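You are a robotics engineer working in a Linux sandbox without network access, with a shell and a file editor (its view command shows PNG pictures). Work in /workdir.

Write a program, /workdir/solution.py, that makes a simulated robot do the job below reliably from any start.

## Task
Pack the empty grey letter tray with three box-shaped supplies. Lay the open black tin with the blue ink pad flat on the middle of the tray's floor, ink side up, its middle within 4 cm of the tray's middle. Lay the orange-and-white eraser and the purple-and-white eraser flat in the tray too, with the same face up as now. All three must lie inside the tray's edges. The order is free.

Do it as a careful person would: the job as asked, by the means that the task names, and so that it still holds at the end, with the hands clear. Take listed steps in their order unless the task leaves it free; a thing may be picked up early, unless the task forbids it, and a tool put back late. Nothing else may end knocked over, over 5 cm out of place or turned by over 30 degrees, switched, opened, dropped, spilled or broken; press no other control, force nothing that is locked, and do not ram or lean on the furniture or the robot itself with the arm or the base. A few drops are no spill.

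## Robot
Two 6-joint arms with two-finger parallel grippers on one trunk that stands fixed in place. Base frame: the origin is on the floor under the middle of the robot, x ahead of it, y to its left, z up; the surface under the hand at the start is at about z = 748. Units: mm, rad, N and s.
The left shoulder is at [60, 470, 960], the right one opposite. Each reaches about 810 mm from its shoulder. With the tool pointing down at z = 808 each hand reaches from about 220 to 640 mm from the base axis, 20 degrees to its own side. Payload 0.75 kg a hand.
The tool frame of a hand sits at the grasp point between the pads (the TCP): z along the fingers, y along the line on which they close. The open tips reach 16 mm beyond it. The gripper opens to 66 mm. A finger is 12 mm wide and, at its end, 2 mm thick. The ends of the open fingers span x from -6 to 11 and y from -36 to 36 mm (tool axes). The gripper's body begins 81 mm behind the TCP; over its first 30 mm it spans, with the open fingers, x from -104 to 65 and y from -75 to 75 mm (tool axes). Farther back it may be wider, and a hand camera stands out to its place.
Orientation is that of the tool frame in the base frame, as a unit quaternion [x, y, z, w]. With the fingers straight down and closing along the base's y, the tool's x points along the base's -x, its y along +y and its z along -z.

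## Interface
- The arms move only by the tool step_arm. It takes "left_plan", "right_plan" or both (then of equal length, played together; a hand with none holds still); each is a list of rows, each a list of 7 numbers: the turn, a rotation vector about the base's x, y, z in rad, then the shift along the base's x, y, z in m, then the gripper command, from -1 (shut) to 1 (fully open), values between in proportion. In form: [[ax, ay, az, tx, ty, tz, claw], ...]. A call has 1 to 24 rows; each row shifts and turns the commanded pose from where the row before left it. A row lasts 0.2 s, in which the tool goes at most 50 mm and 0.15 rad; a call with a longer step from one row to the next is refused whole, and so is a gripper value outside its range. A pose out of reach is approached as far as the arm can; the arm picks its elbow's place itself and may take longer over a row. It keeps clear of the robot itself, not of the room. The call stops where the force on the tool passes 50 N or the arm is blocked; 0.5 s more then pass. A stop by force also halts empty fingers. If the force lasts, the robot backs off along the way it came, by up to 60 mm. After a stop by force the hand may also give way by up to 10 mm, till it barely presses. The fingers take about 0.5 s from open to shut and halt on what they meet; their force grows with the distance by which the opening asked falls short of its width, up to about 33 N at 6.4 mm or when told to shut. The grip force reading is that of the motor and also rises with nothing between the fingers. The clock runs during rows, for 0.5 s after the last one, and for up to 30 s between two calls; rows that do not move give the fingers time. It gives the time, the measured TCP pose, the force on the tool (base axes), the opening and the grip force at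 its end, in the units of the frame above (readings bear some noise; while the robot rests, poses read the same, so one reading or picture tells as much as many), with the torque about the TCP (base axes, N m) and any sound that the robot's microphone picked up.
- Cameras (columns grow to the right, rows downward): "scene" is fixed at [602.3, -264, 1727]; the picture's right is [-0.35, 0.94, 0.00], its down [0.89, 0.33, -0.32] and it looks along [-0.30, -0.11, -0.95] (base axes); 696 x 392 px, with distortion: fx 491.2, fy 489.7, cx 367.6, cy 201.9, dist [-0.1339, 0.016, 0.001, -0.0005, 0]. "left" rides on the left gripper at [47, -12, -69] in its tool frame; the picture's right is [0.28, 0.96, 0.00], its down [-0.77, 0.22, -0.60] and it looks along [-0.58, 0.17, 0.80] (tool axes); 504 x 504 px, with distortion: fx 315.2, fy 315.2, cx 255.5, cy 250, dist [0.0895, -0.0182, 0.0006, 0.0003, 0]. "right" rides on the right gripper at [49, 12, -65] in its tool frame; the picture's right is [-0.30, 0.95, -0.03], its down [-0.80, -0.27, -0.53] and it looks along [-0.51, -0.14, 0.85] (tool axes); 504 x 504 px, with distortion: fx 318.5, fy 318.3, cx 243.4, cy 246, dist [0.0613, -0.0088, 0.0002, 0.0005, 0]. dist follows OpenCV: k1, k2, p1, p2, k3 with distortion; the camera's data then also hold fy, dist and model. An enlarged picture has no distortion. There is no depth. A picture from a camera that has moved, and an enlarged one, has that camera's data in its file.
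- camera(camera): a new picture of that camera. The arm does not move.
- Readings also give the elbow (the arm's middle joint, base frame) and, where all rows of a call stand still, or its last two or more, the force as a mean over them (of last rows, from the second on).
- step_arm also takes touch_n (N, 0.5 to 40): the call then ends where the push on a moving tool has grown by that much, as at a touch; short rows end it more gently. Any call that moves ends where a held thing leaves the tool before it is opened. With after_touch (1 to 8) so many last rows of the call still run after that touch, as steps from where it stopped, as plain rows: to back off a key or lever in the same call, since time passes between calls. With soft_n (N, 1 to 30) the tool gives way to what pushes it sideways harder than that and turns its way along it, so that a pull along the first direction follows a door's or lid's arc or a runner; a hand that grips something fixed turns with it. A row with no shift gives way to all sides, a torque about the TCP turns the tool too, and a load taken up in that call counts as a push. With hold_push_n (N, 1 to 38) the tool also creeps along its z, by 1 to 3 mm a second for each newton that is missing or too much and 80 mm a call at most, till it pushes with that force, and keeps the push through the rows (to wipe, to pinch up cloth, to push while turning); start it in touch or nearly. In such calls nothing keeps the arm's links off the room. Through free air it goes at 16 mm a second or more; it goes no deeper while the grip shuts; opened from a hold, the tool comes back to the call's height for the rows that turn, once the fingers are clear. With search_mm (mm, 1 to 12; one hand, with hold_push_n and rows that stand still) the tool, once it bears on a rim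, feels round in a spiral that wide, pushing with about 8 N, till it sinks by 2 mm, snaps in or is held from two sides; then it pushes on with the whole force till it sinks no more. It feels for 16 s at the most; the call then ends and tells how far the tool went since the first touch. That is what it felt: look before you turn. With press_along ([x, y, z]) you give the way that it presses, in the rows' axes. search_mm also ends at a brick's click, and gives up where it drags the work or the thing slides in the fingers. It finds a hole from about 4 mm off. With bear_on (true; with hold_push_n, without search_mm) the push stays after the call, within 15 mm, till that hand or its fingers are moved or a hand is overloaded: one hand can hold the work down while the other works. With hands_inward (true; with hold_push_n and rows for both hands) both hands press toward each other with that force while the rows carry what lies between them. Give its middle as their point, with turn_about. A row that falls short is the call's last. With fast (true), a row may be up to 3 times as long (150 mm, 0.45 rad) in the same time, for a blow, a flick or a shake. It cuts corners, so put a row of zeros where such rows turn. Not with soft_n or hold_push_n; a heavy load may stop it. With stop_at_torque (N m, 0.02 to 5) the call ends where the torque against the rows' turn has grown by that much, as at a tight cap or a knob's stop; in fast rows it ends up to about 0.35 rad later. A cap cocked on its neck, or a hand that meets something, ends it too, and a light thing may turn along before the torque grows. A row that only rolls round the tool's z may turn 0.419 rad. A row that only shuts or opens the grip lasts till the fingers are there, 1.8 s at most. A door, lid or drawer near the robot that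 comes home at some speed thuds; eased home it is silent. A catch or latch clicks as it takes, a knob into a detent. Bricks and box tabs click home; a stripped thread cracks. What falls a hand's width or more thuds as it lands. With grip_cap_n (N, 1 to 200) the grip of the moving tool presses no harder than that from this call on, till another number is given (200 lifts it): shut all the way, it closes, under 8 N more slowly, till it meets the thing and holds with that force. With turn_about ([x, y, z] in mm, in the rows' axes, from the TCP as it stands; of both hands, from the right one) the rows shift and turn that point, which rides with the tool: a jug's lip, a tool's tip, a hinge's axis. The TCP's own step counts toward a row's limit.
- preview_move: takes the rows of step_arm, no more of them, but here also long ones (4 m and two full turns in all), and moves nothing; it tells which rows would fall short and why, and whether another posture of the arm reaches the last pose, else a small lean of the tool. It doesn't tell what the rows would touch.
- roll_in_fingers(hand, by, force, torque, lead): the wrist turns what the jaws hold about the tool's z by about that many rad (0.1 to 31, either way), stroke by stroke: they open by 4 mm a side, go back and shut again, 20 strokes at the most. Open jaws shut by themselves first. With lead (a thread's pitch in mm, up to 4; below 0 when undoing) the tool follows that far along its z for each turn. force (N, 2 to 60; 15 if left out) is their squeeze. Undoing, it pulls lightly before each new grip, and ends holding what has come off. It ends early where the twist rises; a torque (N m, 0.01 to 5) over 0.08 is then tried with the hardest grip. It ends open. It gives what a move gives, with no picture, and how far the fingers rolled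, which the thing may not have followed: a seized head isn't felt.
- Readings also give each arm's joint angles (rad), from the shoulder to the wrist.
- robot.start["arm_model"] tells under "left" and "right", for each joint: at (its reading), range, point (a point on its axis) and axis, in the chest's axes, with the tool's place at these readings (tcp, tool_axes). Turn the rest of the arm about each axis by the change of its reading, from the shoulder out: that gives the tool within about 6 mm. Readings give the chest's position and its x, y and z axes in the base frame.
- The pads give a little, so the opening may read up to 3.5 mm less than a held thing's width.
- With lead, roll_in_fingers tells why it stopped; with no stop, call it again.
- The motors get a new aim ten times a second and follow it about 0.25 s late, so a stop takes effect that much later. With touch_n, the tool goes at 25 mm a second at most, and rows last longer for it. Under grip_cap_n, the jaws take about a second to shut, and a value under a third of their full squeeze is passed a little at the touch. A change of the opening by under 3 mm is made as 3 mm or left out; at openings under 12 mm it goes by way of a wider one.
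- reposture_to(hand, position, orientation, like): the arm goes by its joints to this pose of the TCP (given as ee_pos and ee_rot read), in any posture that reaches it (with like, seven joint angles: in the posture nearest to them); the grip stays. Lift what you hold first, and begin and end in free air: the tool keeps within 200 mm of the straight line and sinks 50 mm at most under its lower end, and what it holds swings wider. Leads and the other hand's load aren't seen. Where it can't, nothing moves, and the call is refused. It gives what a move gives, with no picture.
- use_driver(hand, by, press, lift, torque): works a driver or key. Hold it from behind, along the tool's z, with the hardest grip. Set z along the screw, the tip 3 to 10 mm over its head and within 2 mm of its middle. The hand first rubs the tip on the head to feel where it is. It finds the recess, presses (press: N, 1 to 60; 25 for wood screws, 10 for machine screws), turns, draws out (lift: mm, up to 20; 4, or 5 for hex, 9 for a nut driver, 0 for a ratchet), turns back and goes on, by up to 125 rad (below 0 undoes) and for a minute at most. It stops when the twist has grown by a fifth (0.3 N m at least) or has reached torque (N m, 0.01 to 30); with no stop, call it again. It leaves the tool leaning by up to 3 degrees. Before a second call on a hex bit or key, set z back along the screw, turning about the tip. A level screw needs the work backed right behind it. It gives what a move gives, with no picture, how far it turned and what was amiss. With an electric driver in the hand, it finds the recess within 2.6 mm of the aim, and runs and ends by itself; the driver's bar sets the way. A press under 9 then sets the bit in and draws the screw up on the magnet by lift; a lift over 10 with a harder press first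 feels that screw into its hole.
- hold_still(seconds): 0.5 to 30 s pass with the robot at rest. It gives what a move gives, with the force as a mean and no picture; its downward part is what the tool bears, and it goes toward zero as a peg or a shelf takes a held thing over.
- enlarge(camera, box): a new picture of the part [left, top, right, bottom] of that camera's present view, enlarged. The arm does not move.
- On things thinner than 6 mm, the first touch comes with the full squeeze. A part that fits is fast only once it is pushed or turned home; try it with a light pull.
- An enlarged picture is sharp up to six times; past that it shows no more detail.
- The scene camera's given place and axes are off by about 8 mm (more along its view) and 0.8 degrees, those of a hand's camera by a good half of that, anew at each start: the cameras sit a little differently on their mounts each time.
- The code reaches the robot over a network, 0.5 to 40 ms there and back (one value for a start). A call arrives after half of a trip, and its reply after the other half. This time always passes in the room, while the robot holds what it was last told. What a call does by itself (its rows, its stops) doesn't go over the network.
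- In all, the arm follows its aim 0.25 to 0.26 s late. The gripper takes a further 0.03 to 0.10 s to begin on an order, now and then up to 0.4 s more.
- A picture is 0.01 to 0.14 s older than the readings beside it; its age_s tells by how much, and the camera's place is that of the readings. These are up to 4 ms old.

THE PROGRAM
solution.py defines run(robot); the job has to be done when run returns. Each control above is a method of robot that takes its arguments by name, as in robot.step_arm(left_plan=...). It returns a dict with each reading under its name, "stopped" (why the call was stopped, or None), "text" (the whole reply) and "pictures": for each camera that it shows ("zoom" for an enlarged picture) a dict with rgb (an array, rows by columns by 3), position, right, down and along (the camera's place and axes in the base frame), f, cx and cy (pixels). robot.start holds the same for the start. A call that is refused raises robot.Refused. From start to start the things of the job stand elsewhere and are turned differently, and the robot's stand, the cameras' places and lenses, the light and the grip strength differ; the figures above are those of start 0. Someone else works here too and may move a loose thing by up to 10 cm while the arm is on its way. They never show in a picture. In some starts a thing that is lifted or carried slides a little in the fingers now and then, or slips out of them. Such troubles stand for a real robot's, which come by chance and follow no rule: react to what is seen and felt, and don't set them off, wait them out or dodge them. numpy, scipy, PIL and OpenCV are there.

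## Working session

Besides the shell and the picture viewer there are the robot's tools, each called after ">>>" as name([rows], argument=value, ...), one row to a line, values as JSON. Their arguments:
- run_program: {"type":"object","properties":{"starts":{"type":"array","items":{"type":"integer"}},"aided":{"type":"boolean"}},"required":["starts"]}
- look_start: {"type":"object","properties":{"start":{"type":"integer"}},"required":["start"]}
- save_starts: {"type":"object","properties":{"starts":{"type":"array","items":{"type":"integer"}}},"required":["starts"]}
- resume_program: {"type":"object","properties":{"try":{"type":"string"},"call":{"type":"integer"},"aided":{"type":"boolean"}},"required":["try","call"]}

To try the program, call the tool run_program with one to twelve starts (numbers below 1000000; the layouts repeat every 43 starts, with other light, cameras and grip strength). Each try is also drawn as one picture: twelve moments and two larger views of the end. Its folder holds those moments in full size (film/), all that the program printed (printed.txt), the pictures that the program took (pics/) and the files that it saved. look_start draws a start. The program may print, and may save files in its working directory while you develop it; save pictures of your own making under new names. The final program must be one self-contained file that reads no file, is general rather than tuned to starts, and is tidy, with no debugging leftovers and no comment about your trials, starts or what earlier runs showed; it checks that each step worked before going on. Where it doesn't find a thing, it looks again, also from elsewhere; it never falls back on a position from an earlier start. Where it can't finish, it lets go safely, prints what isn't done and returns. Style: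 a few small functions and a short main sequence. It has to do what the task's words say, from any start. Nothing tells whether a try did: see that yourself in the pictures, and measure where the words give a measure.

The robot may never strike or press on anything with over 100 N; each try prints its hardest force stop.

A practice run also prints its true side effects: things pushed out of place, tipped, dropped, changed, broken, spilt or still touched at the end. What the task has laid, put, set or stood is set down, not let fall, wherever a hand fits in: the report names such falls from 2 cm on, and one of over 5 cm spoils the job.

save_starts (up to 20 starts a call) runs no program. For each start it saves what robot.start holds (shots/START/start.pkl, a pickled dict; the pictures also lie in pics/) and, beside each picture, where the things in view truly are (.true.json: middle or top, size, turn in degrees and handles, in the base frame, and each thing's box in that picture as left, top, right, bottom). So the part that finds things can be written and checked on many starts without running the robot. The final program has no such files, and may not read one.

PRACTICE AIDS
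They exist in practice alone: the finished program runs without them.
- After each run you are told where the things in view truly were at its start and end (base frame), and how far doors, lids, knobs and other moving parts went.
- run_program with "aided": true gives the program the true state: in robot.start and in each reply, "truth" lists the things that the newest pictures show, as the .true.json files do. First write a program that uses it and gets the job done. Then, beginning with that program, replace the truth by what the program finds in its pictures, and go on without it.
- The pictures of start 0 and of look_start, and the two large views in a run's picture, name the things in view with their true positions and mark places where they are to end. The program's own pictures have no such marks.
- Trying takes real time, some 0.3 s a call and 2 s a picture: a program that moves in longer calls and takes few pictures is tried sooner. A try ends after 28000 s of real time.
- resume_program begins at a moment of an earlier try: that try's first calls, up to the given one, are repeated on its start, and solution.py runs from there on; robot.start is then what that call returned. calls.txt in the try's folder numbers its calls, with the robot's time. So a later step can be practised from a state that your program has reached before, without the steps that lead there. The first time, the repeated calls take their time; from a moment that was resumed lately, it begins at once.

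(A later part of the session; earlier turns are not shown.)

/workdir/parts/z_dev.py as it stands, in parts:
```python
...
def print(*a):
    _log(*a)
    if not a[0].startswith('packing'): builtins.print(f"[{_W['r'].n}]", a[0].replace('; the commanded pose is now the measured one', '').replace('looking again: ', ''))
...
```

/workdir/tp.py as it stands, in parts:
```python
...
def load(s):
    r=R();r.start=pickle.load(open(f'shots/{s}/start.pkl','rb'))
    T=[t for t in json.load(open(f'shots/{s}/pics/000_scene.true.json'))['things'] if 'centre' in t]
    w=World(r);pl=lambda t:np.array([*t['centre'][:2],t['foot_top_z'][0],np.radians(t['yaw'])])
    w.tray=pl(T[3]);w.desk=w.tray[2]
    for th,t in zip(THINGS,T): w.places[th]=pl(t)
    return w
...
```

```bash
cd /workdir && cat parts/d_job.py parts/z_dev.py ed.py
```

```text
# ---------------------------------------------------------------- the steps

def confirm(world, arm, thing, doubt):
    """Correct the known places by the hand's camera; a large difference calls for a new survey."""
    expected = world.places[thing]
    place, fit = match(arm.look(), thing, [expected], (doubt, doubt, 9, 0.13))
    if fit < 0.5:
        raise Retry("it is not under the hand")
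    if apart(place, expected) > 22 or abs(wrapped(place[3] - expected[3])) > 0.3:
        world.sighting = (thing, expected, place)
        raise Retry("it is not where it was expected")
    world.shift(place[:2] - expected[:2])
    expected[3] = place[3]


def search(world, thing):
    """Look for a thing with the hands' cameras, from several sides."""
    for bearing, radius in ((0.5, 270), (0.95, 300), (0.0, 270), (0.9, 480)):
        for arm in world.arms:
            inward = -bearing * np.sign(arm.shoulder[1])
            view = np.array([inward, radius, DESK_GUESS + 210, inward, 0, 0])
            arm.swing(view)
            arm.move(arm.from_polar(view))
            place, fit = find_thing(arm.look(), thing, world.desk)
            arm.park()
            if fit > 0.5:
                return place
    raise Retry("it was not found")


def approach(world, thing, plan):
    """Bring the open fingers down round the thing, looking at it on the way."""
    arm = plan.arm

    def over(height):
        pose = arm.unwound(placed(world.places[thing], plan.grasp))
        return pose if height is None else pose + UP * (world.desk + height - pose[2])

    views = np.array([over(HOVER + 10)] * 4)        # a leaning hand sees the thing from farther back
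    views[:, :2] -= np.array([[140], [100], [60], [0]]) * tool_axis(views)[:, :2]
    view = views[np.argmin(arm.strain(views) / 4 + world.exposure(hand_points(views, FULLY_OPEN)) + np.arange(4))]
    arm.swing(arm.to_polar(view))
    arm.move(view)
    world.failed.append(over(None))
    confirm(world, arm, thing, 66)
    arm.move(over(HOVER))
    arm.opening = plan.opening
    arm.move(over(thing.height + 30), 0.5)
    confirm(world, arm, thing, 30)
    for _ in range(3):
        goal = over(None)
        arm.move(np.r_[arm.aim[:2] + goal[:2] - arm.pose()[:2], arm.aim[2] - 3, goal[3:]])
        world.places[thing][2] += arm.touch_down(goal, 14)
        confirm(world, arm, thing, 24)
        along, across = turned((over(None) - arm.pose())[:2], -goal[3])
        if abs(along) < 9 and abs(across) < 8:
            return
        arm.rise_to(goal[2] + 40)
    raise Retry("the fingers did not come down round it")


def holds(arm, thing):
    least, most = (0.8, 4) if thing is TIN else (16, 30)
    return least < arm.reading("gripper_width") < most


def check_held(arm, thing):
    if not holds(arm, thing):
        raise Retry("it is not in the fingers")


def lift(world, thing, plan):
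    """Shut the fingers and raise the thing above the tray's rim."""
    arm, place = plan.arm, world.places[thing]
    along = turned([1, 0], plan.grasp[3])
    plan.grasp[:2] += along * (along @ (turned(arm.pose()[:2] - place[:2], -place[3]) - plan.grasp[:2]))
    world.set_down.discard(thing)
    arm.move(arm.aim + UP * 3)
    arm.grip(0)
    arm.ease_off(till=lambda: holds(arm, thing))
    check_held(arm, thing)
    world.failed.pop()
    world.level(place[2])
    under_stand = STAND[1][0] + 25 - to_base(place, corners(thing.half))[:, 0].min()
    if under_stand > 0:
        arm.ease_off()
        arm.move(arm.aim + [under_stand, 0, 0, 0, 0, 0], 0.3)
    arm.rise_to(world.desk + HOVER - 6)
    check_held(arm, thing)


def lay(world, thing, plan):
    """Carry the thing over its target, lower it till it rests and let go."""
    arm = plan.arm
    for _ in range(3):
        goal = arm.unwound(placed(placed(world.tray, plan.target), as_held(plan.grasp)))
        arm.move(goal + UP * (world.desk + HOVER - goal[2]), 0.8)
        check_held(arm, thing)
        tray, fit = find_tray(world.scene(), world.desk)
        if fit < 0.5 or apart(tray, world.tray) < 15:
            break
        world.tray = tray
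        plan.target, cost = best_target(world, thing, arm, plan.grasp, goal, *target_choices(world, thing))
        if cost > TOO_COSTLY:
            raise Retry("the tray was moved out of reach")
    arm.move(goal + UP * 32, 0.5)
    arm.move(arm.aim + np.r_[goal[:2] - arm.pose()[:2], -3, 0, 0, 0])
    arm.touch_down(goal, 10)
    check_held(arm, thing)
    arm.ease_off()
    arm.grip(RELEASE)
    world.set_down.add(thing)


def withdraw(world, arm):
    """Set down what may still be held, and rise clear."""
    for _ in range(3):
        try:
            if arm.opening == 0:
                if arm.reading("gripper_width") > 0.8:
                    pose = arm.pose()
                    arm.touch_down(pose + UP * (world.desk - pose[2]), pose[2] - world.desk)
                arm.grip(min(arm.reading("gripper_width") + 20, FULLY_OPEN))
            arm.rise_to(world.desk + HOVER)
            arm.opening = FULLY_OPEN
            return
        except Retry as trouble:
            print(f"withdrawing the {arm.side} hand: {trouble}")


def pack(world, thing):
    if world.places[thing] is None:
        world.places[thing] = search(world, thing)
    plan = make_plan(world, thing)
    try:
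        approach(world, thing, plan)
        lift(world, thing, plan)
        lay(world, thing, plan)
    finally:
        withdraw(world, plan.arm)


def run(robot):
    world, tries = World(robot), dict.fromkeys(THINGS, 0)
    for _ in range(24):
        try:
            world.survey()
            waiting = [thing for thing in THINGS if not world.is_packed(thing) and tries[thing] < 7]
            if not waiting:
                break
            tries[waiting[0]] += 1
            print(f"packing the {waiting[0].name}")
            pack(world, waiting[0])
        except (Retry, robot.Refused) as trouble:
            print(f"looking again: {trouble}")
    missing = [thing.name for thing in THINGS if not world.is_packed(thing)]
    print("not done: " + ", ".join(missing) if missing else "all three lie in the tray")


# ================= development logging
import pickle, time, builtins
np.set_printoptions(suppress=True, precision=1, linewidth=200)
USE_TRUTH = False
SABOTAGE = None
_truth = {}
_W = {}
def _log(*a): builtins.print(f"[{_W['r'].n}]", *a, file=open('log.txt', 'a'))
def print(*a):
    _log(*a)
    if not a[0].startswith('packing'): builtins.print(f"[{_W['r'].n}]", a[0].replace('; the commanded pose is now the measured one', '').replace('looking again: ', ''))
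def _note(r):
    T = [t for t in (r.get('truth') or []) if 'centre' in t]
    er = [t for t in T if t['name'] == 'eraser']
    for t in T:
        if t['name'] in ('ink pad', 'out tray'): _truth[t['name']] = t
    if len(er) == 2: _truth['orange eraser'], _truth['purple eraser'] = er
    elif er and 'orange eraser' in _truth:
        _truth[min(('orange eraser', 'purple eraser'), key=lambda n: np.linalg.norm(np.subtract(_truth[n]['centre'], er[0]['centre'])) * (0.01 if n == _W.get('name') else 1))] = er[0]
def _t(name):
    t = _truth.get(name)
    return f"{t['centre']} y{t['yaw']} t{t['tilt']}" if t else ''
def _err(p, name):
    t = _truth.get(name)
    return '' if p is None or not t else f"err {p[:2]-t['centre'][:2]} {np.degrees(wrapped(p[3]-np.radians(t['yaw']))):.0f}deg dz {p[2]-t['foot_top_z'][0]:.0f} tilt {t['tilt']}"
class _Robot:
    def __init__(s, r): s.r = r; s.start = r.start; s.Refused = r.Refused; s.n = 0; _note(r.start)
    def __getattr__(s, k):
        def f(**a):
            r = getattr(s.r, k)(**a); s.n += 1
            if k in ('camera', 'enlarge'): _note(r)
            return r
        return f
_match = match
def match(pic, thing, guesses, doubt):
    p, fit = _match(pic, thing, guesses, doubt)
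    if 'hidden' in pic and not pic.get('quiet'):
        _log(f"hand {thing.name} {p} fit {fit:.2f} {_err(p, thing.name)}")
        pickle.dump(dict(pic=pic, name=thing.name, guess=guesses[0], doubt=doubt, truth=_truth.get(thing.name)), open(f"look_{_W['r'].n:03d}.pkl", 'wb'))
    return p, fit
_find = find_thing
def find_thing(pic, thing, z):
    p, fit = _find(pic, thing, z)
    if 'dist' not in pic or p is None: _log(f"scene {thing.name} {p} fit {fit:.2f} {_err(p, thing.name)}")
    return p, fit
_ftray = find_tray
def find_tray(pic, desk, *a):
    p, sc = _ftray(pic, desk, *a); t = _truth.get('out tray')
    _log(f"tray {p} {sc:.2f} {_err(p, 'out tray')}")
    if 'tz' not in _W:
        _W['tz'] = 1; w = _W['w']
        pickle.dump(dict(pic=pic, zoom=w.scene(p, 250), truth=dict(_truth)), open('tray.pkl', 'wb'))
    if USE_TRUTH and t:
        E = [q[:2] - _truth[th.name]['centre'][:2] for th in THINGS for q, f in [_find(pic, th, desk)] if f > .7 and th.name in _truth and _truth[th.name]['foot_top_z'][0] < 770]
        return np.array([*(t['centre'][:2] + (np.median(E, 0) if E else np.zeros(2))), desk, np.radians(t['yaw'])]), 1
    return p, sc
_wi = World.__init__
def _wi2(w, r): _wi(w, r); _W['w'] = w
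World.__init__ = _wi2
_plan = make_plan
def make_plan(world, thing):
    t0 = time.time(); _W['name'] = thing.name; p = _plan(world, thing)
    _log(f"PLAN {thing.name} {p.arm.side} at {p.grasp[:3]} ypr {np.degrees(p.grasp[3:])} open {p.opening} target {p.target[:2]} {np.degrees(p.target[3]):.0f} ({time.time()-t0:.1f}s)")
    return p
_send = Arm.send
def _s(a, rows):
    try: _send(a, rows)
    finally:
        p = a.pose()
        open('moves.txt', 'a').write(f"[{_W['r'].n}] t{a.reply['clock']} {a.side[0]} n{len(rows)} d{np.sum(rows,0)[3:]*1000} -> {p[:3]} {np.degrees(p[3:])} F{a.reading('ft_force')} w{a.reading('gripper_width')}/{a.opening} g{a.reading('grip_force')} {[l for l in a.reply['text'].splitlines() if not l.startswith(('left_','right_','chest','clock')) and 'joints allow' not in l] or ''}\n")
Arm.send = _s
_td = Arm.touch_down
def _t2(a, goal, *s):
    h = _td(a, goal, *s); _log(f"touch {h:.1f} at {a.pose()[:3]} off {(a.pose()-goal)[:2]} lag {a.pose()[2]-a.aim[2]:.1f} F {a.reading('ft_force')}"); return h
Arm.touch_down = _t2
_ch = check_held
def check_held(arm, thing):
    _log(f"held? w {arm.reading('gripper_width')} g {arm.reading('grip_force')} tip {arm.pose()[:3]}"); _ch(arm, thing)
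_run = run
def run(robot):
    _W['r'] = _Robot(robot); _run(_W['r'])
    if _truth:
        _W['r'].camera(camera='scene')
        pl = lambda t: np.array([*t['centre'][:2], t['foot_top_z'][0], np.radians(t['yaw'])])
        tray = pl(_truth['out tray'])
        builtins.print('END off', round(apart(pl(_truth['ink pad']), tray)), [(round(-outside(tray, FLOOR_HALF, to_base(pl(t), corners(th.half))).max()), t['tilt'], round(t['foot_top_z'][0] - tray[2])) for th in THINGS for t in [_truth[th.name]]], '(wall gap, tilt, height)')
def sub(f,a,b):
    s=open(f).read(); assert s.count(a)==1,(f,a[:60],s.count(a)); open(f,'w').write(s.replace(a,b))
def cut(f,a,z,b):
    s=open(f).read(); assert s.count(a)==1,(f,a[:60],s.count(a)); i=s.index(a); j=len(s) if z is None else s.index(z,i+1); open(f,'w').write(s[:i]+b+s[j:])
A,B,C,D,Z=(f'/workdir/parts/{n}.py' for n in('a_vision','b_arm','c_plan','d_job','z_dev'))
```

```bash
cd /workdir && cat tl.py tt.py tp.py mont.py; for s in 3 9 12; do echo == $s; head -50 runs/015_start$s/log.txt | cut -c1-190; done
```

```text
import pickle,sys,glob,time
exec(''.join(open(f'parts/{n}.py').read() for n in('a_vision','b_arm')))
np.set_printoptions(suppress=True,precision=0,linewidth=200)
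ims=[];rng=np.random.default_rng(0)
for f in sys.argv[1:]:
    d=pickle.load(open(f,'rb'))
    if isinstance(d,tuple):
        pic,name,z,hidden,exp,t=d;pic['hidden']=hidden>0;doubt=(42,42,9,.12)
        exp=np.array([*t['centre'][:2],t['foot_top_z'][0],np.radians(t['yaw'])])+rng.uniform(-1,1,4)*[30,30,8,.06]
    else: pic,name,exp,doubt,t=(d[k] for k in('pic','name','guess','doubt','truth'))
    th=[x for x in THINGS if x.name==name][0]
    t0=time.time();p,fit=match(pic,th,[exp],doubt);dt=time.time()-t0
    im=(255*(pic['rgb']/255)**.7).astype(np.uint8)
    cv2.drawContours(im,cv2.findContours(pic['hidden'].astype(np.uint8),cv2.RETR_EXTERNAL,cv2.CHAIN_APPROX_NONE)[0],-1,(255,255,0))
    tp=np.array([*t['centre'][:2],t['foot_top_z'][0],np.radians(t['yaw'])]) if t else None
    for pl,c in((tp,(0,255,0)),(p,(255,0,0))):
        if pl is not None:
            C=to_base(pl,corners(th.half));E=np.vstack([np.linspace(C[k],C[(k+1)%4],12) for k in range(4)])
            cv2.polylines(im,[project(pic,at_height(E,pl[2]+12)).astype(np.int32)],True,c,2)
    e=f'{p[:3]-tp[:3]}' if t else ''
    cv2.putText(im,f[14:].replace('look_','')[:-4]+' '+e.replace('.','')+f' {fit:.2f}',(3,495),0,.9,(0,255,255),2)
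    ims.append(cv2.resize(im,(300,300),interpolation=cv2.INTER_AREA))
print(dt)
n=5 if len(ims)>4 else len(ims)
ims+=[ims[0]*0]*(-len(ims)%n)
cv2.imwrite('/tmp/b.png',np.vstack([np.hstack(ims[i:i+n]) for i in range(0,len(ims),n)])[...,::-1])
import pickle,sys,glob,json,time
from PIL import Image
exec(''.join(open(f'parts/{n}.py').read() for n in('a_vision','b_arm')))
np.set_printoptions(suppress=True,precision=1,linewidth=200)
def loadpic(f):
    j=json.load(open(f[:-4]+'.json'));p={k:(np.array(v) if isinstance(v,list) else v) for k,v in j.items()};p['rgb']=np.array(Image.open(f).convert('RGB'));return p
if __name__=='__main__':
  ims=[]
  for f in sys.argv[1:]:
    pic=loadpic(f);t0=time.time();p,sc=find_tray(pic,750);print(f,p,sc,time.time()-t0)
    c=project(pic,p[:3]);K=3
    im=cv2.resize((255*(pic['rgb']/255)**.7).astype(np.uint8),None,fx=K,fy=K,interpolation=cv2.INTER_CUBIC)
    for half,h,col in((TRAY_HALF,65,(255,0,0)),(FLOOR_HALF,4,(0,255,0))):
        C=to_base(p,corners(half));E=np.vstack([np.linspace(C[k],C[(k+1)%4],12) for k in range(4)])
        for q in (project(pic,at_height(E,750+h))*K+1).astype(int): cv2.circle(im,tuple(map(int,q)),2,col,-1)
    ims.append(cv2.getRectSubPix(im,(800,700),tuple(map(float,c*K))))
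  cv2.imwrite('/tmp/b.png',np.hstack(ims)[...,::-1])
import pickle,json,time,sys,os
from multiprocessing import Pool
exec(''.join(open(f'parts/{n}.py').read() for n in('a_vision','b_arm','c_plan','d_job')))
np.set_printoptions(suppress=True,precision=0)
class R: pass
def load(s):
    r=R();r.start=pickle.load(open(f'shots/{s}/start.pkl','rb'))
    T=[t for t in json.load(open(f'shots/{s}/pics/000_scene.true.json'))['things'] if 'centre' in t]
    w=World(r);pl=lambda t:np.array([*t['centre'][:2],t['foot_top_z'][0],np.radians(t['yaw'])])
    w.tray=pl(T[3]);w.desk=w.tray[2]
    for th,t in zip(THINGS,T): w.places[th]=pl(t)
    return w
def sim(w):
    o='';worst=0
    for th in THINGS:
      for k in range(4):
        if w.is_packed(th): break
        try: p=make_plan(w,th)
        except Retry as e: o+=' | NONE';worst=99;break
        a=p.arm.unwound(placed(w.places[th],p.grasp));b=p.arm.unwound(placed(placed(w.tray,p.target),as_held(p.grasp)))
        ca=pose_cost(w,p.arm,th,a[None],p.opening,outside(w.tray,TRAY_HALF,w.places[th])<0)[0];cb=pose_cost(w,p.arm,th,b[None],RELEASE,True)[0]
        o+=f" | {th.name[0].upper()}{p.arm.side[0]} {p.grasp[0]:.0f},{p.grasp[1]:.0f} p{np.degrees(p.grasp[4]):.0f} r{np.degrees(p.grasp[5]):.0f} t{p.target[0]:.0f},{p.target[1]:.0f} dy{np.degrees(b[3]-a[3]):.0f} c{ca:.0f},{cb:.0f}"
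        worst=max(worst,ca,cb)
        w.places[th]=placed(w.tray,p.target);w.set_down.add(th)
      else: o+=' LOOP';worst=98
    return worst,o
def one(s): return f'{s:2d}'+sim(load(s))[1]
if __name__=='__main__':
    for o in Pool(4).map(one,list(map(int,sys.argv[1:])) or sorted(map(int,os.listdir('shots')))): print(o)
import sys
from PIL import Image,ImageDraw
out=sys.argv[1]; n=int(sys.argv[2]); fs=sys.argv[3:]
ims=[Image.open(f).convert('RGB') for f in fs]
w=max(i.width for i in ims);h=max(i.height for i in ims)
M=Image.new('RGB',(w*n,h*((len(ims)+n-1)//n)))
for k,(i,f) in enumerate(zip(ims,fs)):
    ImageDraw.Draw(i).text((3,3),f[-40:],fill=(255,255,0))
    M.paste(i,(w*(k%n),h*(k//n)))
M.save(out)
== 3
[5] tray [525.  -60.  749.    1.6] 0.79 err [-1. -4.] -1deg dz -9 tilt 0
[7] scene ink pad [ 338.4 -361.5  749.     1.3] fit 0.93 err [-3.6 -6.5] -0deg dz -9 tilt 0
[8] scene orange eraser [363.  153.1 749.    0.4] fit 0.95 err [-3.  -6.9] -2deg dz -9 tilt 0
[9] scene purple eraser [ 659.  -292.4  749.     1.6] fit 0.91 err [-2.  -6.4] -2deg dz -9 tilt 0
[9] packing the ink pad
[9] PLAN ink pad right at [54.  28.   3.7] ypr [270.   8.   0.] open 40.0 target [0. 0.] 90 (0.1s)
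[12] hand ink pad [ 333.2 -357.8  749.     1.2] fit 0.92 err [-8.8 -2.8] -4deg dz -9 tilt 0
[15] hand ink pad [ 337.7 -360.   752.3    1.2] fit 0.90 err [-4.3 -5. ] -4deg dz -6 tilt 0
[22] touch 10.2 at [ 328.  -301.3  762.9] off [-2.1 -1.7] lag 8.7 F [-15.   -9.7  21. ]
[23] hand ink pad [ 339.9 -362.2  752.4    1.2] fit 0.86 err [-2.1 -7.2] -4deg dz -6 tilt 0
[25] held? w 2.1 g 29.8 tip [ 330.3 -298.9  763.3]
[27] held? w 2.1 g 29.9 tip [ 326.9 -301.   860.6]
[29] held? w 2.1 g 29.7 tip [ 465.7 -101.9  863.7]
[30] tray [525.  -62.5 759.2   1.6] 0.72 err [-1.  -6.5] 0deg dz 1 tilt 0
[38] touch 2.2 at [469.2 -96.3 769.1] off [0.4 0.9] lag 4.7 F [-11.7 -10.2   9.5]
[38] held? w 2.1 g 29.9 tip [469.2 -96.3 769.1]
[51] tray [525.  -62.5 759.2   1.6] 0.77 err [-1.  -6.5] 0deg dz 1 tilt 0
[52] scene ink pad [517.5 -73.1 763.2  -3.1] fit 0.87 err [ 1.5 -8.1] 1deg dz 1 tilt 0
[53] scene orange eraser [367.3 149.1 759.2   0.4] fit 0.94 err [  1.3 -10.9] -2deg dz 1 tilt 0
[54] scene purple eraser [ 661.  -293.1  759.2    1.7] fit 0.91 err [-0.  -7.1] -0deg dz 1 tilt 0
[54] packing the orange eraser
[54] PLAN orange eraser left at [-4.   0.   1.9] ypr [ 0. 22.  0.] open 52.0 target [ 15. 105.] 180 (0.9s)
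[57] hand orange eraser [358.3 170.1 751.4   0.5] fit 0.86 err [-7.7 10.1] 3deg dz -7 tilt 0
[57] looking again: it is not where it was expected
[60] tray [525.  -62.5 759.2   1.6] 0.77 err [-2.  -6.5] 0deg dz 1 tilt 0
[61] scene ink pad [517.4 -73.  763.2  -3.1] fit 0.87 err [ 1.4 -8. ] 1deg dz 1 tilt 0
[62] scene orange eraser [367.3 149.  759.2   0.4] fit 0.95 err [  1.3 -11. ] -3deg dz 1 tilt 0
[63] scene purple eraser [ 661.  -293.1  759.2    1.7] fit 0.91 err [ 0.  -7.1] -0deg dz 1 tilt 0
[63] packing the orange eraser
[63] PLAN orange eraser left at [-4.   0.   0.7] ypr [ 0. -8.  0.] open 52.0 target [ 60. 105.] 0 (0.9s)
[66] hand orange eraser [360.2 160.2 752.4   0.4] fit 0.95 err [-5.8  0.2] 2deg dz -6 tilt 0
[69] hand orange eraser [362.5 162.5 754.7   0.5] fit 0.92 err [-3.5  2.5] 3deg dz -3 tilt 0
[83] touch 1.1 at [359.5 160.2 761. ] off [ 0.6 -0.4] lag 17.1 F [ 1.9 -0.5 19.6]
[84] hand orange eraser [366.2 165.5 752.5   0.5] fit 0.84 err [0.2 5.5] 3deg dz -5 tilt 0
[86] held? w 21.0 g 29.8 tip [357.5 164.7 760.6]
[88] held? w 20.9 g 29.4 tip [356.4 165.  861. ]
[89] held? w 20.9 g 30.1 tip [418.5   5.8 870.8]
[90] tray [525.  -47.5 759.2   1.6] 0.73 err [-2.   8.5] 0deg dz 1 tilt 0
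[100] touch 0.7 at [418.    1.7 764.5] off [-0.8 -0.3] lag 8.2 F [-10.7  12.6   7.6]
[100] held? w 20.9 g 29.5 tip [418.    1.7 764.5]
[110] tray [525.  -45.  759.2   1.6] 0.77 err [-2. 11.] 0deg dz 1 tilt 0
[111] scene ink pad [517.1 -57.4 763.2  -3.1] fit 0.87 err [0.1 7.6] -0deg dz 1 tilt 0
[112] scene orange eraser [414.1  12.9 763.2   1.5] fit 0.98 err [0.1 7.9] -1deg dz 1 tilt 0
[113] scene purple eraser [ 659.9 -276.6  759.2    1.7] fit 0.91 err [-1.1  9.4] -0deg dz 1 tilt 0
[113] packing the purple eraser
[113] PLAN purple eraser right at [-4.   0.   8.4] ypr [  0.    0.  -18.9] open 52.0 target [-60. 105.] 0 (0.3s)
[116] hand purple eraser [ 657.7 -288.6  755.9    1.6] fit 0.89 err [-3.3 -2.6] -3deg dz -2 tilt 0
[119] hand purple eraser [ 661.4 -288.6  754.7    1.6] fit 0.85 err [ 0.4 -2.6] -2deg dz -3 tilt 0
[128] touch -1.2 at [ 662.3 -292.8  766.5] off [ 0.6 -0.2] lag 2.3 F [-22.9  -6.3  10.1]
[129] hand purple eraser [ 663.7 -289.3  753.5    1.6] fit 0.72 err [ 2.7 -3.3] -3deg dz -4 tilt 0
== 9
[5] tray [520.   27.5 749.    1.4] 0.86 err [ -1.  -22.5] -180deg dz 3 tilt 0
[7] scene ink pad [ 441.2 -269.1  749.    -0.9] fit 0.92 err [  3.2 -21.1] 0deg dz 3 tilt 0
[8] scene orange eraser [393.  248.5 749.    1.6] fit 0.98 err [  4.  -21.5] -1deg dz 3 tilt 0
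[9] scene purple eraser [ 615.5 -172.6  749.     1.2] fit 0.94 err [  3.5 -21.6] 1deg dz 3 tilt 0
[9] packing the ink pad
[9] PLAN ink pad right at [54.  40.   4.4] ypr [ 90. -16.   0.] open 40.0 target [0. 0.] 270 (0.3s)
[12] hand ink pad [ 438.9 -244.4  745.5   -0.9] fit 0.68 err [0.9 3.6] 2deg dz -0 tilt 0
[12] looking again: it is not where it was expected
[15] tray [520.   27.5 749.    1.4] 0.86 err [ -1.  -22.5] -180deg dz 3 tilt 0
[16] scene ink pad [ 441.2 -269.2  749.    -0.9] fit 0.92 err [  3.2 -21.2] 0deg dz 3 tilt 0
[17] scene orange eraser [393.  248.5 749.    1.6] fit 0.98 err [  4.  -21.5] -1deg dz 3 tilt 0
[18] scene purple eraser [ 615.6 -172.6  749.     1.2] fit 0.94 err [  3.6 -21.6] 1deg dz 3 tilt 0
[18] packing the ink pad
[18] PLAN ink pad right at [54.  52.   4.4] ypr [ 90. -16.   0.] open 40.0 target [10.  0.] 270 (0.4s)
[21] hand ink pad [ 440.3 -243.2  743.3   -0.9] fit 0.94 err [2.3 4.8] 2deg dz -3 tilt 0
[24] hand ink pad [ 436.5 -246.2  749.    -0.9] fit 0.47 err [-1.5  1.8] 1deg dz 3 tilt 0
[26] looking again: it is not under the hand
[29] tray [517.5  55.  749.    1.4] 0.87 err [-3.5  5. ] -180deg dz 3 tilt 0
[30] scene ink pad [ 440.4 -243.1  749.    -0.9] fit 0.92 err [2.4 4.9] -0deg dz 3 tilt 0
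[31] scene orange eraser [392.1 274.4 749.    1.6] fit 0.98 err [3.1 4.4] -1deg dz 3 tilt 0
[32] scene purple eraser [ 614.6 -146.6  749.     1.2] fit 0.94 err [2.6 4.4] 1deg dz 3 tilt 0
[32] packing the ink pad
[32] PLAN ink pad right at [54.  52.   4.4] ypr [ 90. -16.   0.] open 40.0 target [10.  0.] 270 (0.5s)
[35] hand ink pad [ 439.6 -243.9  744.5   -0.9] fit 0.94 err [1.6 4.1] 3deg dz -2 tilt 0
[38] hand ink pad [ 436.6 -247.6  749.    -0.9] fit 0.47 err [-1.4  0.4] 2deg dz 3 tilt 0
[40] looking again: it is not under the hand
[43] tray [517.5  52.5 749.    1.4] 0.86 err [-3.5  2.5] -180deg dz 3 tilt 0
[44] scene ink pad [ 439.6 -243.9  749.    -0.9] fit 0.92 err [1.6 4.1] -0deg dz 3 tilt 0
[45] scene orange eraser [391.3 273.7 749.    1.6] fit 0.98 err [2.3 3.7] -1deg dz 3 tilt 0
[46] scene purple eraser [ 613.8 -147.4  749.     1.2] fit 0.94 err [1.8 3.6] 1deg dz 3 tilt 0
[46] packing the ink pad
[46] PLAN ink pad right at [54.  52.   4.4] ypr [ 90. -16.   0.] open 40.0 target [10.  0.] 270 (0.5s)
[49] hand ink pad [ 439.6 -243.2  743.3   -0.9] fit 0.95 err [1.6 4.8] 2deg dz -3 tilt 0
[52] hand ink pad [ 436.6 -247.   749.    -0.9] fit 0.47 err [-1.4  1. ] 2deg dz 3 tilt 0
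[54] looking again: it is not under the hand
[57] tray [517.5  55.  749.    1.4] 0.86 err [-3.5  5. ] -180deg dz 3 tilt 0
[58] scene ink pad [ 439.6 -243.2  749.    -0.9] fit 0.92 err [1.6 4.8] -0deg dz 3 tilt 0
[59] scene orange eraser [391.3 274.4 749.    1.6] fit 0.98 err [2.3 4.4] -1deg dz 3 tilt 0
[60] scene purple eraser [ 613.8 -146.7  749.     1.2] fit 0.94 err [1.8 4.3] 2deg dz 3 tilt 0
[60] packing the ink pad
[60] PLAN ink pad right at [54.  52.   4.4] ypr [ 90. -16.   0.] open 40.0 target [10.  0.] 270 (0.5s)
[63] hand ink pad [ 440.3 -243.2  742.2   -0.9] fit 0.93 err [2.3 4.8] 3deg dz -4 tilt 0
[66] hand ink pad [ 436.5 -246.9  749.    -0.9] fit 0.48 err [-1.5  1.1] 2deg dz 3 tilt 0
[68] looking again: it is not under the hand
[71] tray [517.5  55.  749.    1.4] 0.86 err [-3.5  5. ] -180deg dz 3 tilt 0
[72] scene ink pad [ 440.3 -243.2  749.    -0.9] fit 0.93 err [2.3 4.8] -0deg dz 3 tilt 0
[73] scene orange eraser [392.  274.4 749.    1.6] fit 0.98 err [3.  4.4] -1deg dz 3 tilt 0
[74] scene purple eraser [ 614.5 -146.8  749.     1.2] fit 0.94 err [2.5 4.2] 1deg dz 3 tilt 0
[74] packing the ink pad
[74] PLAN ink pad right at [54.  52.   4.4] ypr [ 90. -16.   0.] open 40.0 target [10.  0.] 270 (0.6s)
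== 12
[5] tray [412.5 107.5 749.    1.4] 0.68 err [-11.5  15.5] -180deg dz 0 tilt 0
[7] scene ink pad [ 602.5 -175.6  749.    -1.5] fit 0.93 err [ 0.5 15.4] 1deg dz 0 tilt 0
[8] scene orange eraser [549.7 -73.6 749.   -3.1] fit 0.98 err [-0.3 14.4] 1deg dz 0 tilt 0
[9] scene purple eraser [413.3 272.2 749.   -3.2] fit 0.83 err [-6.7 14.2] 2deg dz 0 tilt 0
[9] packing the ink pad
[9] PLAN ink pad right at [-54.   28.    6.2] ypr [90. 40.  0.] open 40.0 target [0. 0.] 90 (0.1s)
[12] hand ink pad [ 606.2 -192.9  752.5   -1.5] fit 0.90 err [ 4.2 -1.9] 2deg dz 3 tilt 0
[15] hand ink pad [ 605.5 -193.7  750.    -1.5] fit 0.64 err [ 3.5 -2.7] 2deg dz 1 tilt 0
[23] touch 1.8 at [ 629.9 -137.9  757. ] off [-0.1  0.1] lag 2.8 F [-17.3 -13.1   9.8]
[24] hand ink pad [ 623.5 -189.2  745.2   -1.6] fit 0.74 err [19.5  0.8] -1deg dz -4 tilt 0
[36] touch -0.5 at [ 654.3 -133.   756.5] off [3.9 1.6] lag 5.5 F [15.3 13.6  6.3]
[37] hand ink pad [ 654.3 -192.2  748.    -1.6] fit 0.53 err [52.3 -0.2] -3deg dz -1 tilt 0
[39] looking again: it is not where it was expected
[42] tray [442.5  92.5 749.    1.4] 0.70 err [18.5  0.5] -180deg dz 0 tilt 0
[43] scene ink pad [ 616.1 -194.3  749.    -1.5] fit 0.93 err [21.1  1.7] 0deg dz 0 tilt 0
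[44] scene orange eraser [570.7 -87.2 749.   -3.1] fit 0.98 err [20.7  0.8] 1deg dz 0 tilt 0
[45] scene purple eraser [434.8 258.5 749.   -3.2] fit 0.83 err [14.8  0.5] 2deg dz 0 tilt 0
[45] packing the ink pad
[45] PLAN ink pad right at [-54.   28.    6.2] ypr [90. 40.  0.] open 40.0 target [0. 0.] 90 (0.1s)
[48] hand ink pad [ 600.4 -200.3  750.    -1.5] fit 0.94 err [ 5.4 -4.3] 1deg dz 1 tilt 0
[51] hand ink pad [ 598.9 -199.6  751.2   -1.5] fit 0.64 err [ 3.9 -3.6] 4deg dz 2 tilt 0
[59] touch 1.8 at [ 621.5 -142.1  757. ] off [1.3 0.5] lag 2.8 F [-12.   -8.2  10.1]
[60] hand ink pad [ 616.9 -195.1  744.1   -1.5] fit 0.88 err [20.9 -0.1] 0deg dz -5 tilt 0
[71] touch -0.1 at [ 647.  -136.8  757. ] off [5.2 2.8] lag 3.4 F [7.8 6.9 4.8]
[72] hand ink pad [ 649.1 -197.3  747.5   -1.6] fit 0.54 err [56.1  0.7] -2deg dz -2 tilt 0
[74] looking again: it is not where it was expected
[77] tray [435.   92.5 749.    1.4] 0.71 err [11.   0.5] -180deg dz 0 tilt 0
[78] scene ink pad [ 611.5 -199.7  749.    -1.5] fit 0.93 err [23.5  1.3] 1deg dz 0 tilt 0
[79] scene orange eraser [571.5 -88.  749.   -3.1] fit 0.98 err [21.5 -0. ] 1deg dz 0 tilt 0
[80] scene purple eraser [435.7 257.7 749.   -3.2] fit 0.83 err [15.7 -0.3] 2deg dz 0 tilt 0
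[80] packing the ink pad
[80] PLAN ink pad right at [-54.   28.    6.2] ypr [90. 40.  0.] open 40.0 target [10.  0.] 90 (0.2s)
[83] hand ink pad [ 675.2 -201.3  743.5   -1.6] fit 0.29 err [87.2 -0.3] -3deg dz -6 tilt 0
[83] looking again: it is not under the hand
[86] tray [472.5  97.5 749.    1.4] 0.70 err [48.5  5.5] -180deg dz 0 tilt 0
[87] scene ink pad [ 648.  -195.6  749.    -1.5] fit 0.93 err [60.   5.4] 1deg dz 0 tilt 0
[88] scene orange eraser [609.  -83.6 749.   -3.1] fit 0.98 err [59.   4.4] 1deg dz 0 tilt 0
[89] scene purple eraser [473.4 262.  749.   -3.2] fit 0.83 err [53.4  4. ] 3deg dz 0 tilt 0
[89] packing the ink pad
[89] PLAN ink pad right at [-54.   28.    6.2] ypr [90. 40.  0.] open 40.0 target [10.  0.] 90 (0.1s)
[92] hand ink pad [ 675.7 -200.1  743.5   -1.5] fit 0.33 err [87.7  0.9] 2deg dz -6 tilt 0
[92] looking again: it is not under the hand
[95] tray [472.5  97.5 749.    1.4] 0.69 err [48.5  5.5] -178deg dz 0 tilt 0
[96] scene ink pad [ 648.  -195.7  749.    -1.5] fit 0.93 err [60.   5.3] 1deg dz 0 tilt 0
[97] scene orange eraser [609.  -83.6 749.   -3.1] fit 0.98 err [59.   4.4] 1deg dz 0 tilt 0
[98] scene purple eraser [473.2 262.  749.   -3.2] fit 0.83 err [53.2  4. ] 2deg dz 0 tilt 0
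[98] packing the ink pad
[98] PLAN ink pad right at [-54.   28.    6.2] ypr [90. 40.  0.] open 40.0 target [10.  0.] 90 (0.2s)
[101] hand ink pad [ 675.  -201.7  744.5   -1.6] fit 0.32 err [87.  -0.7] -2deg dz -4 tilt 0
[101] looking again: it is not under the hand
```

```bash
cd /workdir && python3 tl.py runs/015_start9/look_0{12,21,24}.pkl runs/015_start12/look_0{12,15,24,37,60}.pkl runs/015_start3/look_{119,129}.pkl; sed -n 50,75p runs/015_start3/log.txt | cut -c1-150;  awk -F'[][]' '$2>=119 && $2<=140' runs/015_start3/moves.txt | cut -c1-170
```

```text
0.03807377815246582
[129] hand purple eraser [ 663.7 -289.3  753.5    1.6] fit 0.72 err [ 2.7 -3.3] -3deg dz -4 tilt 0
[137] held? w 0.0 g 22.9 tip [ 660.2 -293.7  770.6]
[140] looking again: it is not in the fingers
[143] tray [530.  -60.  759.2   1.6] 0.78 err [ 3. -3.] 0deg dz 1 tilt 0
[144] scene ink pad [520.8 -70.1 763.2  -3.1] fit 0.87 err [ 3.8 -5.1] -0deg dz 1 tilt 0
[145] scene orange eraser [417.6   0.2 763.2   1.5] fit 0.98 err [ 3.6 -4.8] -1deg dz 1 tilt 0
[146] scene purple eraser [ 674.7 -287.6  759.2    1.7] fit 0.91 err [ 2.7 -3.6] 0deg dz 1 tilt 0
[146] packing the purple eraser
[146] PLAN purple eraser right at [-4.   0.   9.1] ypr [  0.    8.  -18.9] open 52.0 target [-30. 105.] 0 (0.3s)
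[150] hand purple eraser [ 673.2 -283.8  755.9    1.7] fit 0.88 err [1.2 0.2] -3deg dz -2 tilt 0
[153] hand purple eraser [ 673.2 -284.6  754.7    1.7] fit 0.82 err [ 1.2 -0.6] -3deg dz -3 tilt 0
[161] touch -0.5 at [ 673.9 -287.9  767.8] off [0.1 0.6] lag 0.5 F [-31.8  -9.1   8.1]
[162] hand purple eraser [ 675.5 -283.1  751.9    1.7] fit 0.68 err [3.5 0.9] -1deg dz -6 tilt 0
[168] held? w 0.0 g 22.3 tip [ 672.3 -287.2  770.1]
[171] looking again: it is not in the fingers
[174] tray [530.  -55.  759.2   1.6] 0.78 err [3. 2.] 0deg dz 1 tilt 0
[175] scene ink pad [521.6 -65.6 763.2  -3.1] fit 0.88 err [ 4.6 -0.6] -0deg dz 1 tilt 0
[176] scene orange eraser [418.7   4.7 763.2   1.5] fit 0.98 err [ 4.7 -0.3] -1deg dz 1 tilt 0
[177] scene purple eraser [ 694.1 -278.5  759.2    1.6] fit 0.90 err [3.1 1.5] -1deg dz 1 tilt 0
[177] packing the purple eraser
[177] PLAN purple eraser right at [-4.   0.  10.3] ypr [-12.6  22.  -18.9] open 52.0 target [-60. 105.] 195 (0.4s)
[180] hand purple eraser [ 692.6 -279.2  756.9    1.6] fit 0.86 err [1.6 0.8] -2deg dz -1 tilt 0
[183] hand purple eraser [ 694.1 -279.9  754.7    1.6] fit 0.76 err [3.1 0.1] -6deg dz -3 tilt 0
[191] touch 0.6 at [ 694.7 -283.4  770.1] off [0.6 0.5] lag 1.6 F [-23.2  -6.3   8.9]
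[192] hand purple eraser [ 693.4 -282.1  758.6    1.5] fit 0.72 err [ 2.4 -2.1] -8deg dz 1 tilt 0
[204] held? w 0.0 g 23.1 tip [ 686.9 -284.   768.5]
[120] t133.2 r n1 d[ 6.6 -1.3 -3. ] -> [ 658.3 -293.9  794.8] [ 94.4   0.5 -17.1] F[-27.2  -8.1   1.5] w52.0/52.0 g0.1 
[121] t133.9 r n1 d[  0.    0.  -16.6] -> [ 659.8 -293.3  782.2] [ 94.6   0.6 -17.3] F[-6.  -1.8  5.3] w52.0/52.0 g0.0 
[122] t134.6 r n1 d[ 0.8  0.3 -2.5] -> [ 659.7 -293.6  778.7] [ 94.5   0.6 -17.1] F[-9.5 -2.4  4.8] w52.0/52.0 g0.2 
[123] t135.4 r n1 d[ 0.8  0.4 -2.5] -> [ 658.6 -293.9  774.7] [ 94.5   0.6 -16.8] F[-19.   -4.6   3.5] w52.0/52.0 g0.0 
[124] t136.1 r n1 d[ 1.2  0.5 -2.5] -> [ 658.5 -293.9  770.3] [ 94.5   0.6 -16.7] F[-23.   -6.7   4.8] w52.0/52.0 g0.0 
[125] t136.9 r n1 d[ 1.3  0.5 -2.5] -> [ 660.1 -293.5  768.2] [ 94.5   0.6 -16.7] F[-25.8  -7.9   3.8] w52.0/52.0 g0.0 
[126] t137.6 r n1 d[ 0.6  0.3 -2.5] -> [ 661.3 -293.1  766.3] [ 94.5   0.6 -16.8] F[-28.2  -8.8   5.4] w52.1/52.0 g0.4 
[127] t138.4 r n1 d[ 0.1  0.2 -2.5] -> [ 662.3 -292.8  766.5] [ 94.5   0.6 -16.9] F[-24.8  -8.1   7.5] w52.6/52.0 g1.3 
[128] t139.2 r n1 d[ 0.   0.  -2.5] -> [ 662.3 -292.8  766.5] [ 94.5   0.6 -16.9] F[-22.9  -6.3  10.1] w52.5/52.0 g1.7 
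[130] t140.1 r n1 d[0. 0. 3.] -> [ 662.3 -292.8  766.5] [ 94.5   0.6 -16.9] F[-22.2  -7.6   8.7] w52.5/52.0 g2.1 
[131] t141.3 r n1 d[0. 0. 0.] -> [ 665.4 -292.5  769.3] [ 94.5   0.7 -17.7] F[-20.7  -7.    4.8] w0.0/0 g23.7 
[132] t142.0 r n1 d[0. 0. 3.] -> [ 664.7 -292.5  769.1] [ 94.5   0.7 -17.5] F[-17.9  -4.2   5. ] w0.0/0 g24.0 
[133] t142.8 r n1 d[0. 0. 3.] -> [ 663.1 -292.8  769.3] [ 94.5   0.6 -16.9] F[-25.   -7.4   2.6] w0.0/0 g23.0 
[134] t143.5 r n1 d[0. 0. 3.] -> [ 662.7 -293.   769.2] [ 94.4   0.6 -16.9] F[-7.2 -1.9  1.2] w0.0/0 g23.7 
[135] t144.2 r n1 d[0. 0. 3.] -> [ 661.5 -293.3  768.4] [ 94.4   0.6 -16.5] F[-13.6  -4.1   0.7] w0.0/0 g23.0 
[136] t145.0 r n1 d[0. 0. 3.] -> [ 660.8 -293.5  770.2] [ 94.4   0.4 -16.2] F[-21.   -6.9  -0.3] w0.0/0 g23.2 
[137] t145.7 r n1 d[0. 0. 3.] -> [ 660.2 -293.7  770.6] [ 94.4   0.4 -16. ] F[-18.9  -5.8  -1. ] w0.0/0 g22.9 
[138] t146.7 r n1 d[0. 0. 0.] -> [ 660.2 -293.7  770.6] [ 94.4   0.4 -16. ] F[-7.  -2.3 -1.7] w20.0/20.0 g0.0 
[139] t148.4 r n6 d[ 0.   0.  96.6] -> [ 660.7 -294.1  850.4] [ 94.6  -0.  -14.4] F[-4.6 -1.3 -8.4] w20.0/20.0 g0.0 
[140] t149.2 r n1 d[ 0.   0.  16.8] -> [ 661.6 -294.2  866.7] [ 94.4   0.  -14.4] F[-3.7 -1.7 -8.6] w20.0/20.0 g0.3 
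```

View /tmp/b.png

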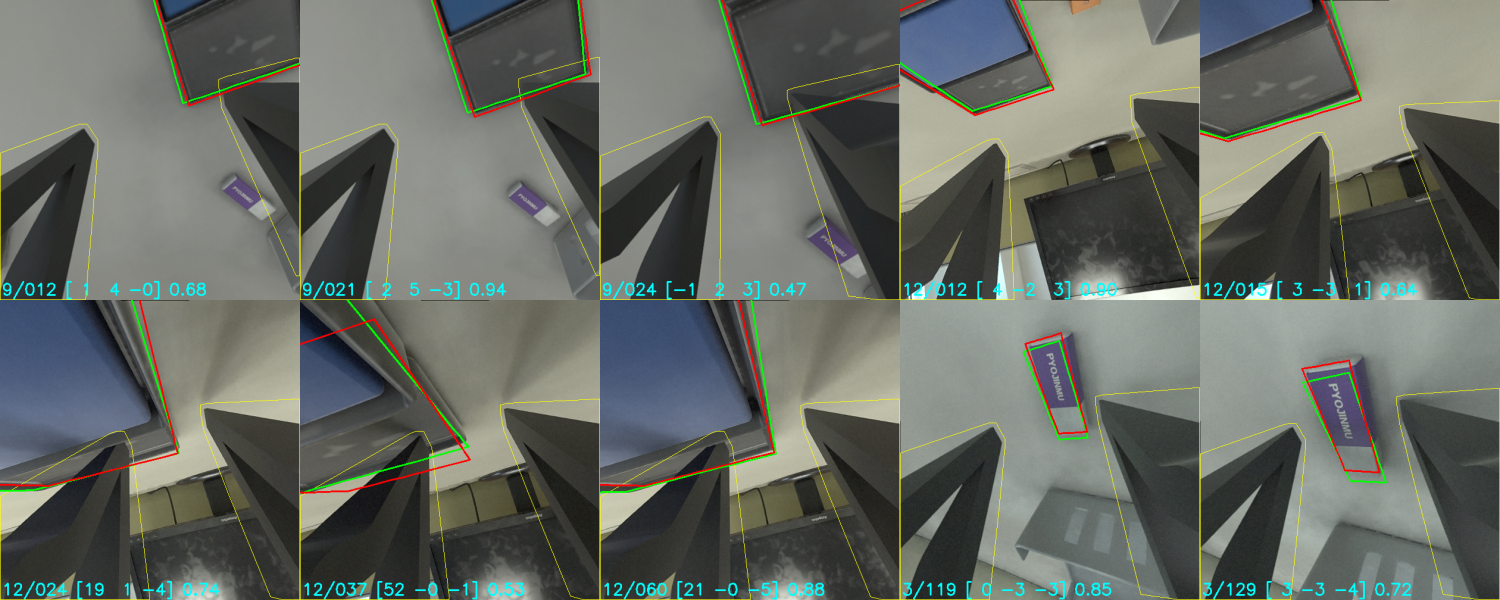

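```bash
cd /workdir && cat > tz.py <<'E'
import pickle,sys,glob,time
exec(''.join(open(f'parts/{n}.py').read() for n in('a_vision','b_arm')))
ims=[]
for f in sys.argv[1:]:
    d=pickle.load(open(f,'rb'));pic=d['zoom']
    im=(255*(pic['rgb']/255)**.8).astype(np.uint8)
    cv2.putText(im,f[5:-9],(130,20),0,.6,(255,255,0),2)
    ims.append(im[:,125:575])
n=3;ims+=[ims[0]*0]*(-len(ims)%n)
cv2.imwrite('/tmp/b.png',np.vstack([np.hstack(ims[i:i+n]) for i in range(0,len(ims),n)])[...,::-1])
E
python3 tz.py runs/015_start{1,2,3,5,7,12}/tray.pkl; python3 -c "
import pickle;d=pickle.load(open('/workdir/shots/0/start.pkl','rb'));m=d['arm_model']['right'];print(m['range'],m['at'],m['axis'])"
```

```text
[[-3.05433, 3.05433], [-1.81514, 1.22173], [0.0, 0.0], [0.03491, 3.10669], [-3.05433, 3.05433], [-1.8326, 2.19911], [-3.05433, 3.05433]] [-0.05463, -0.29164, 0.0, 1.84132, -0.00175, 1.60361, -0.05219] [[0.0, 0.0, 1.0], [0.0546, 0.9985, 0.0], [0.0, 0.0, 0.0], [0.0546, 0.9985, 0.0], [0.9983, -0.0546, 0.0211], [0.0547, 0.9985, -0.0017], [-0.0117, -0.0011, -0.9999]]
```

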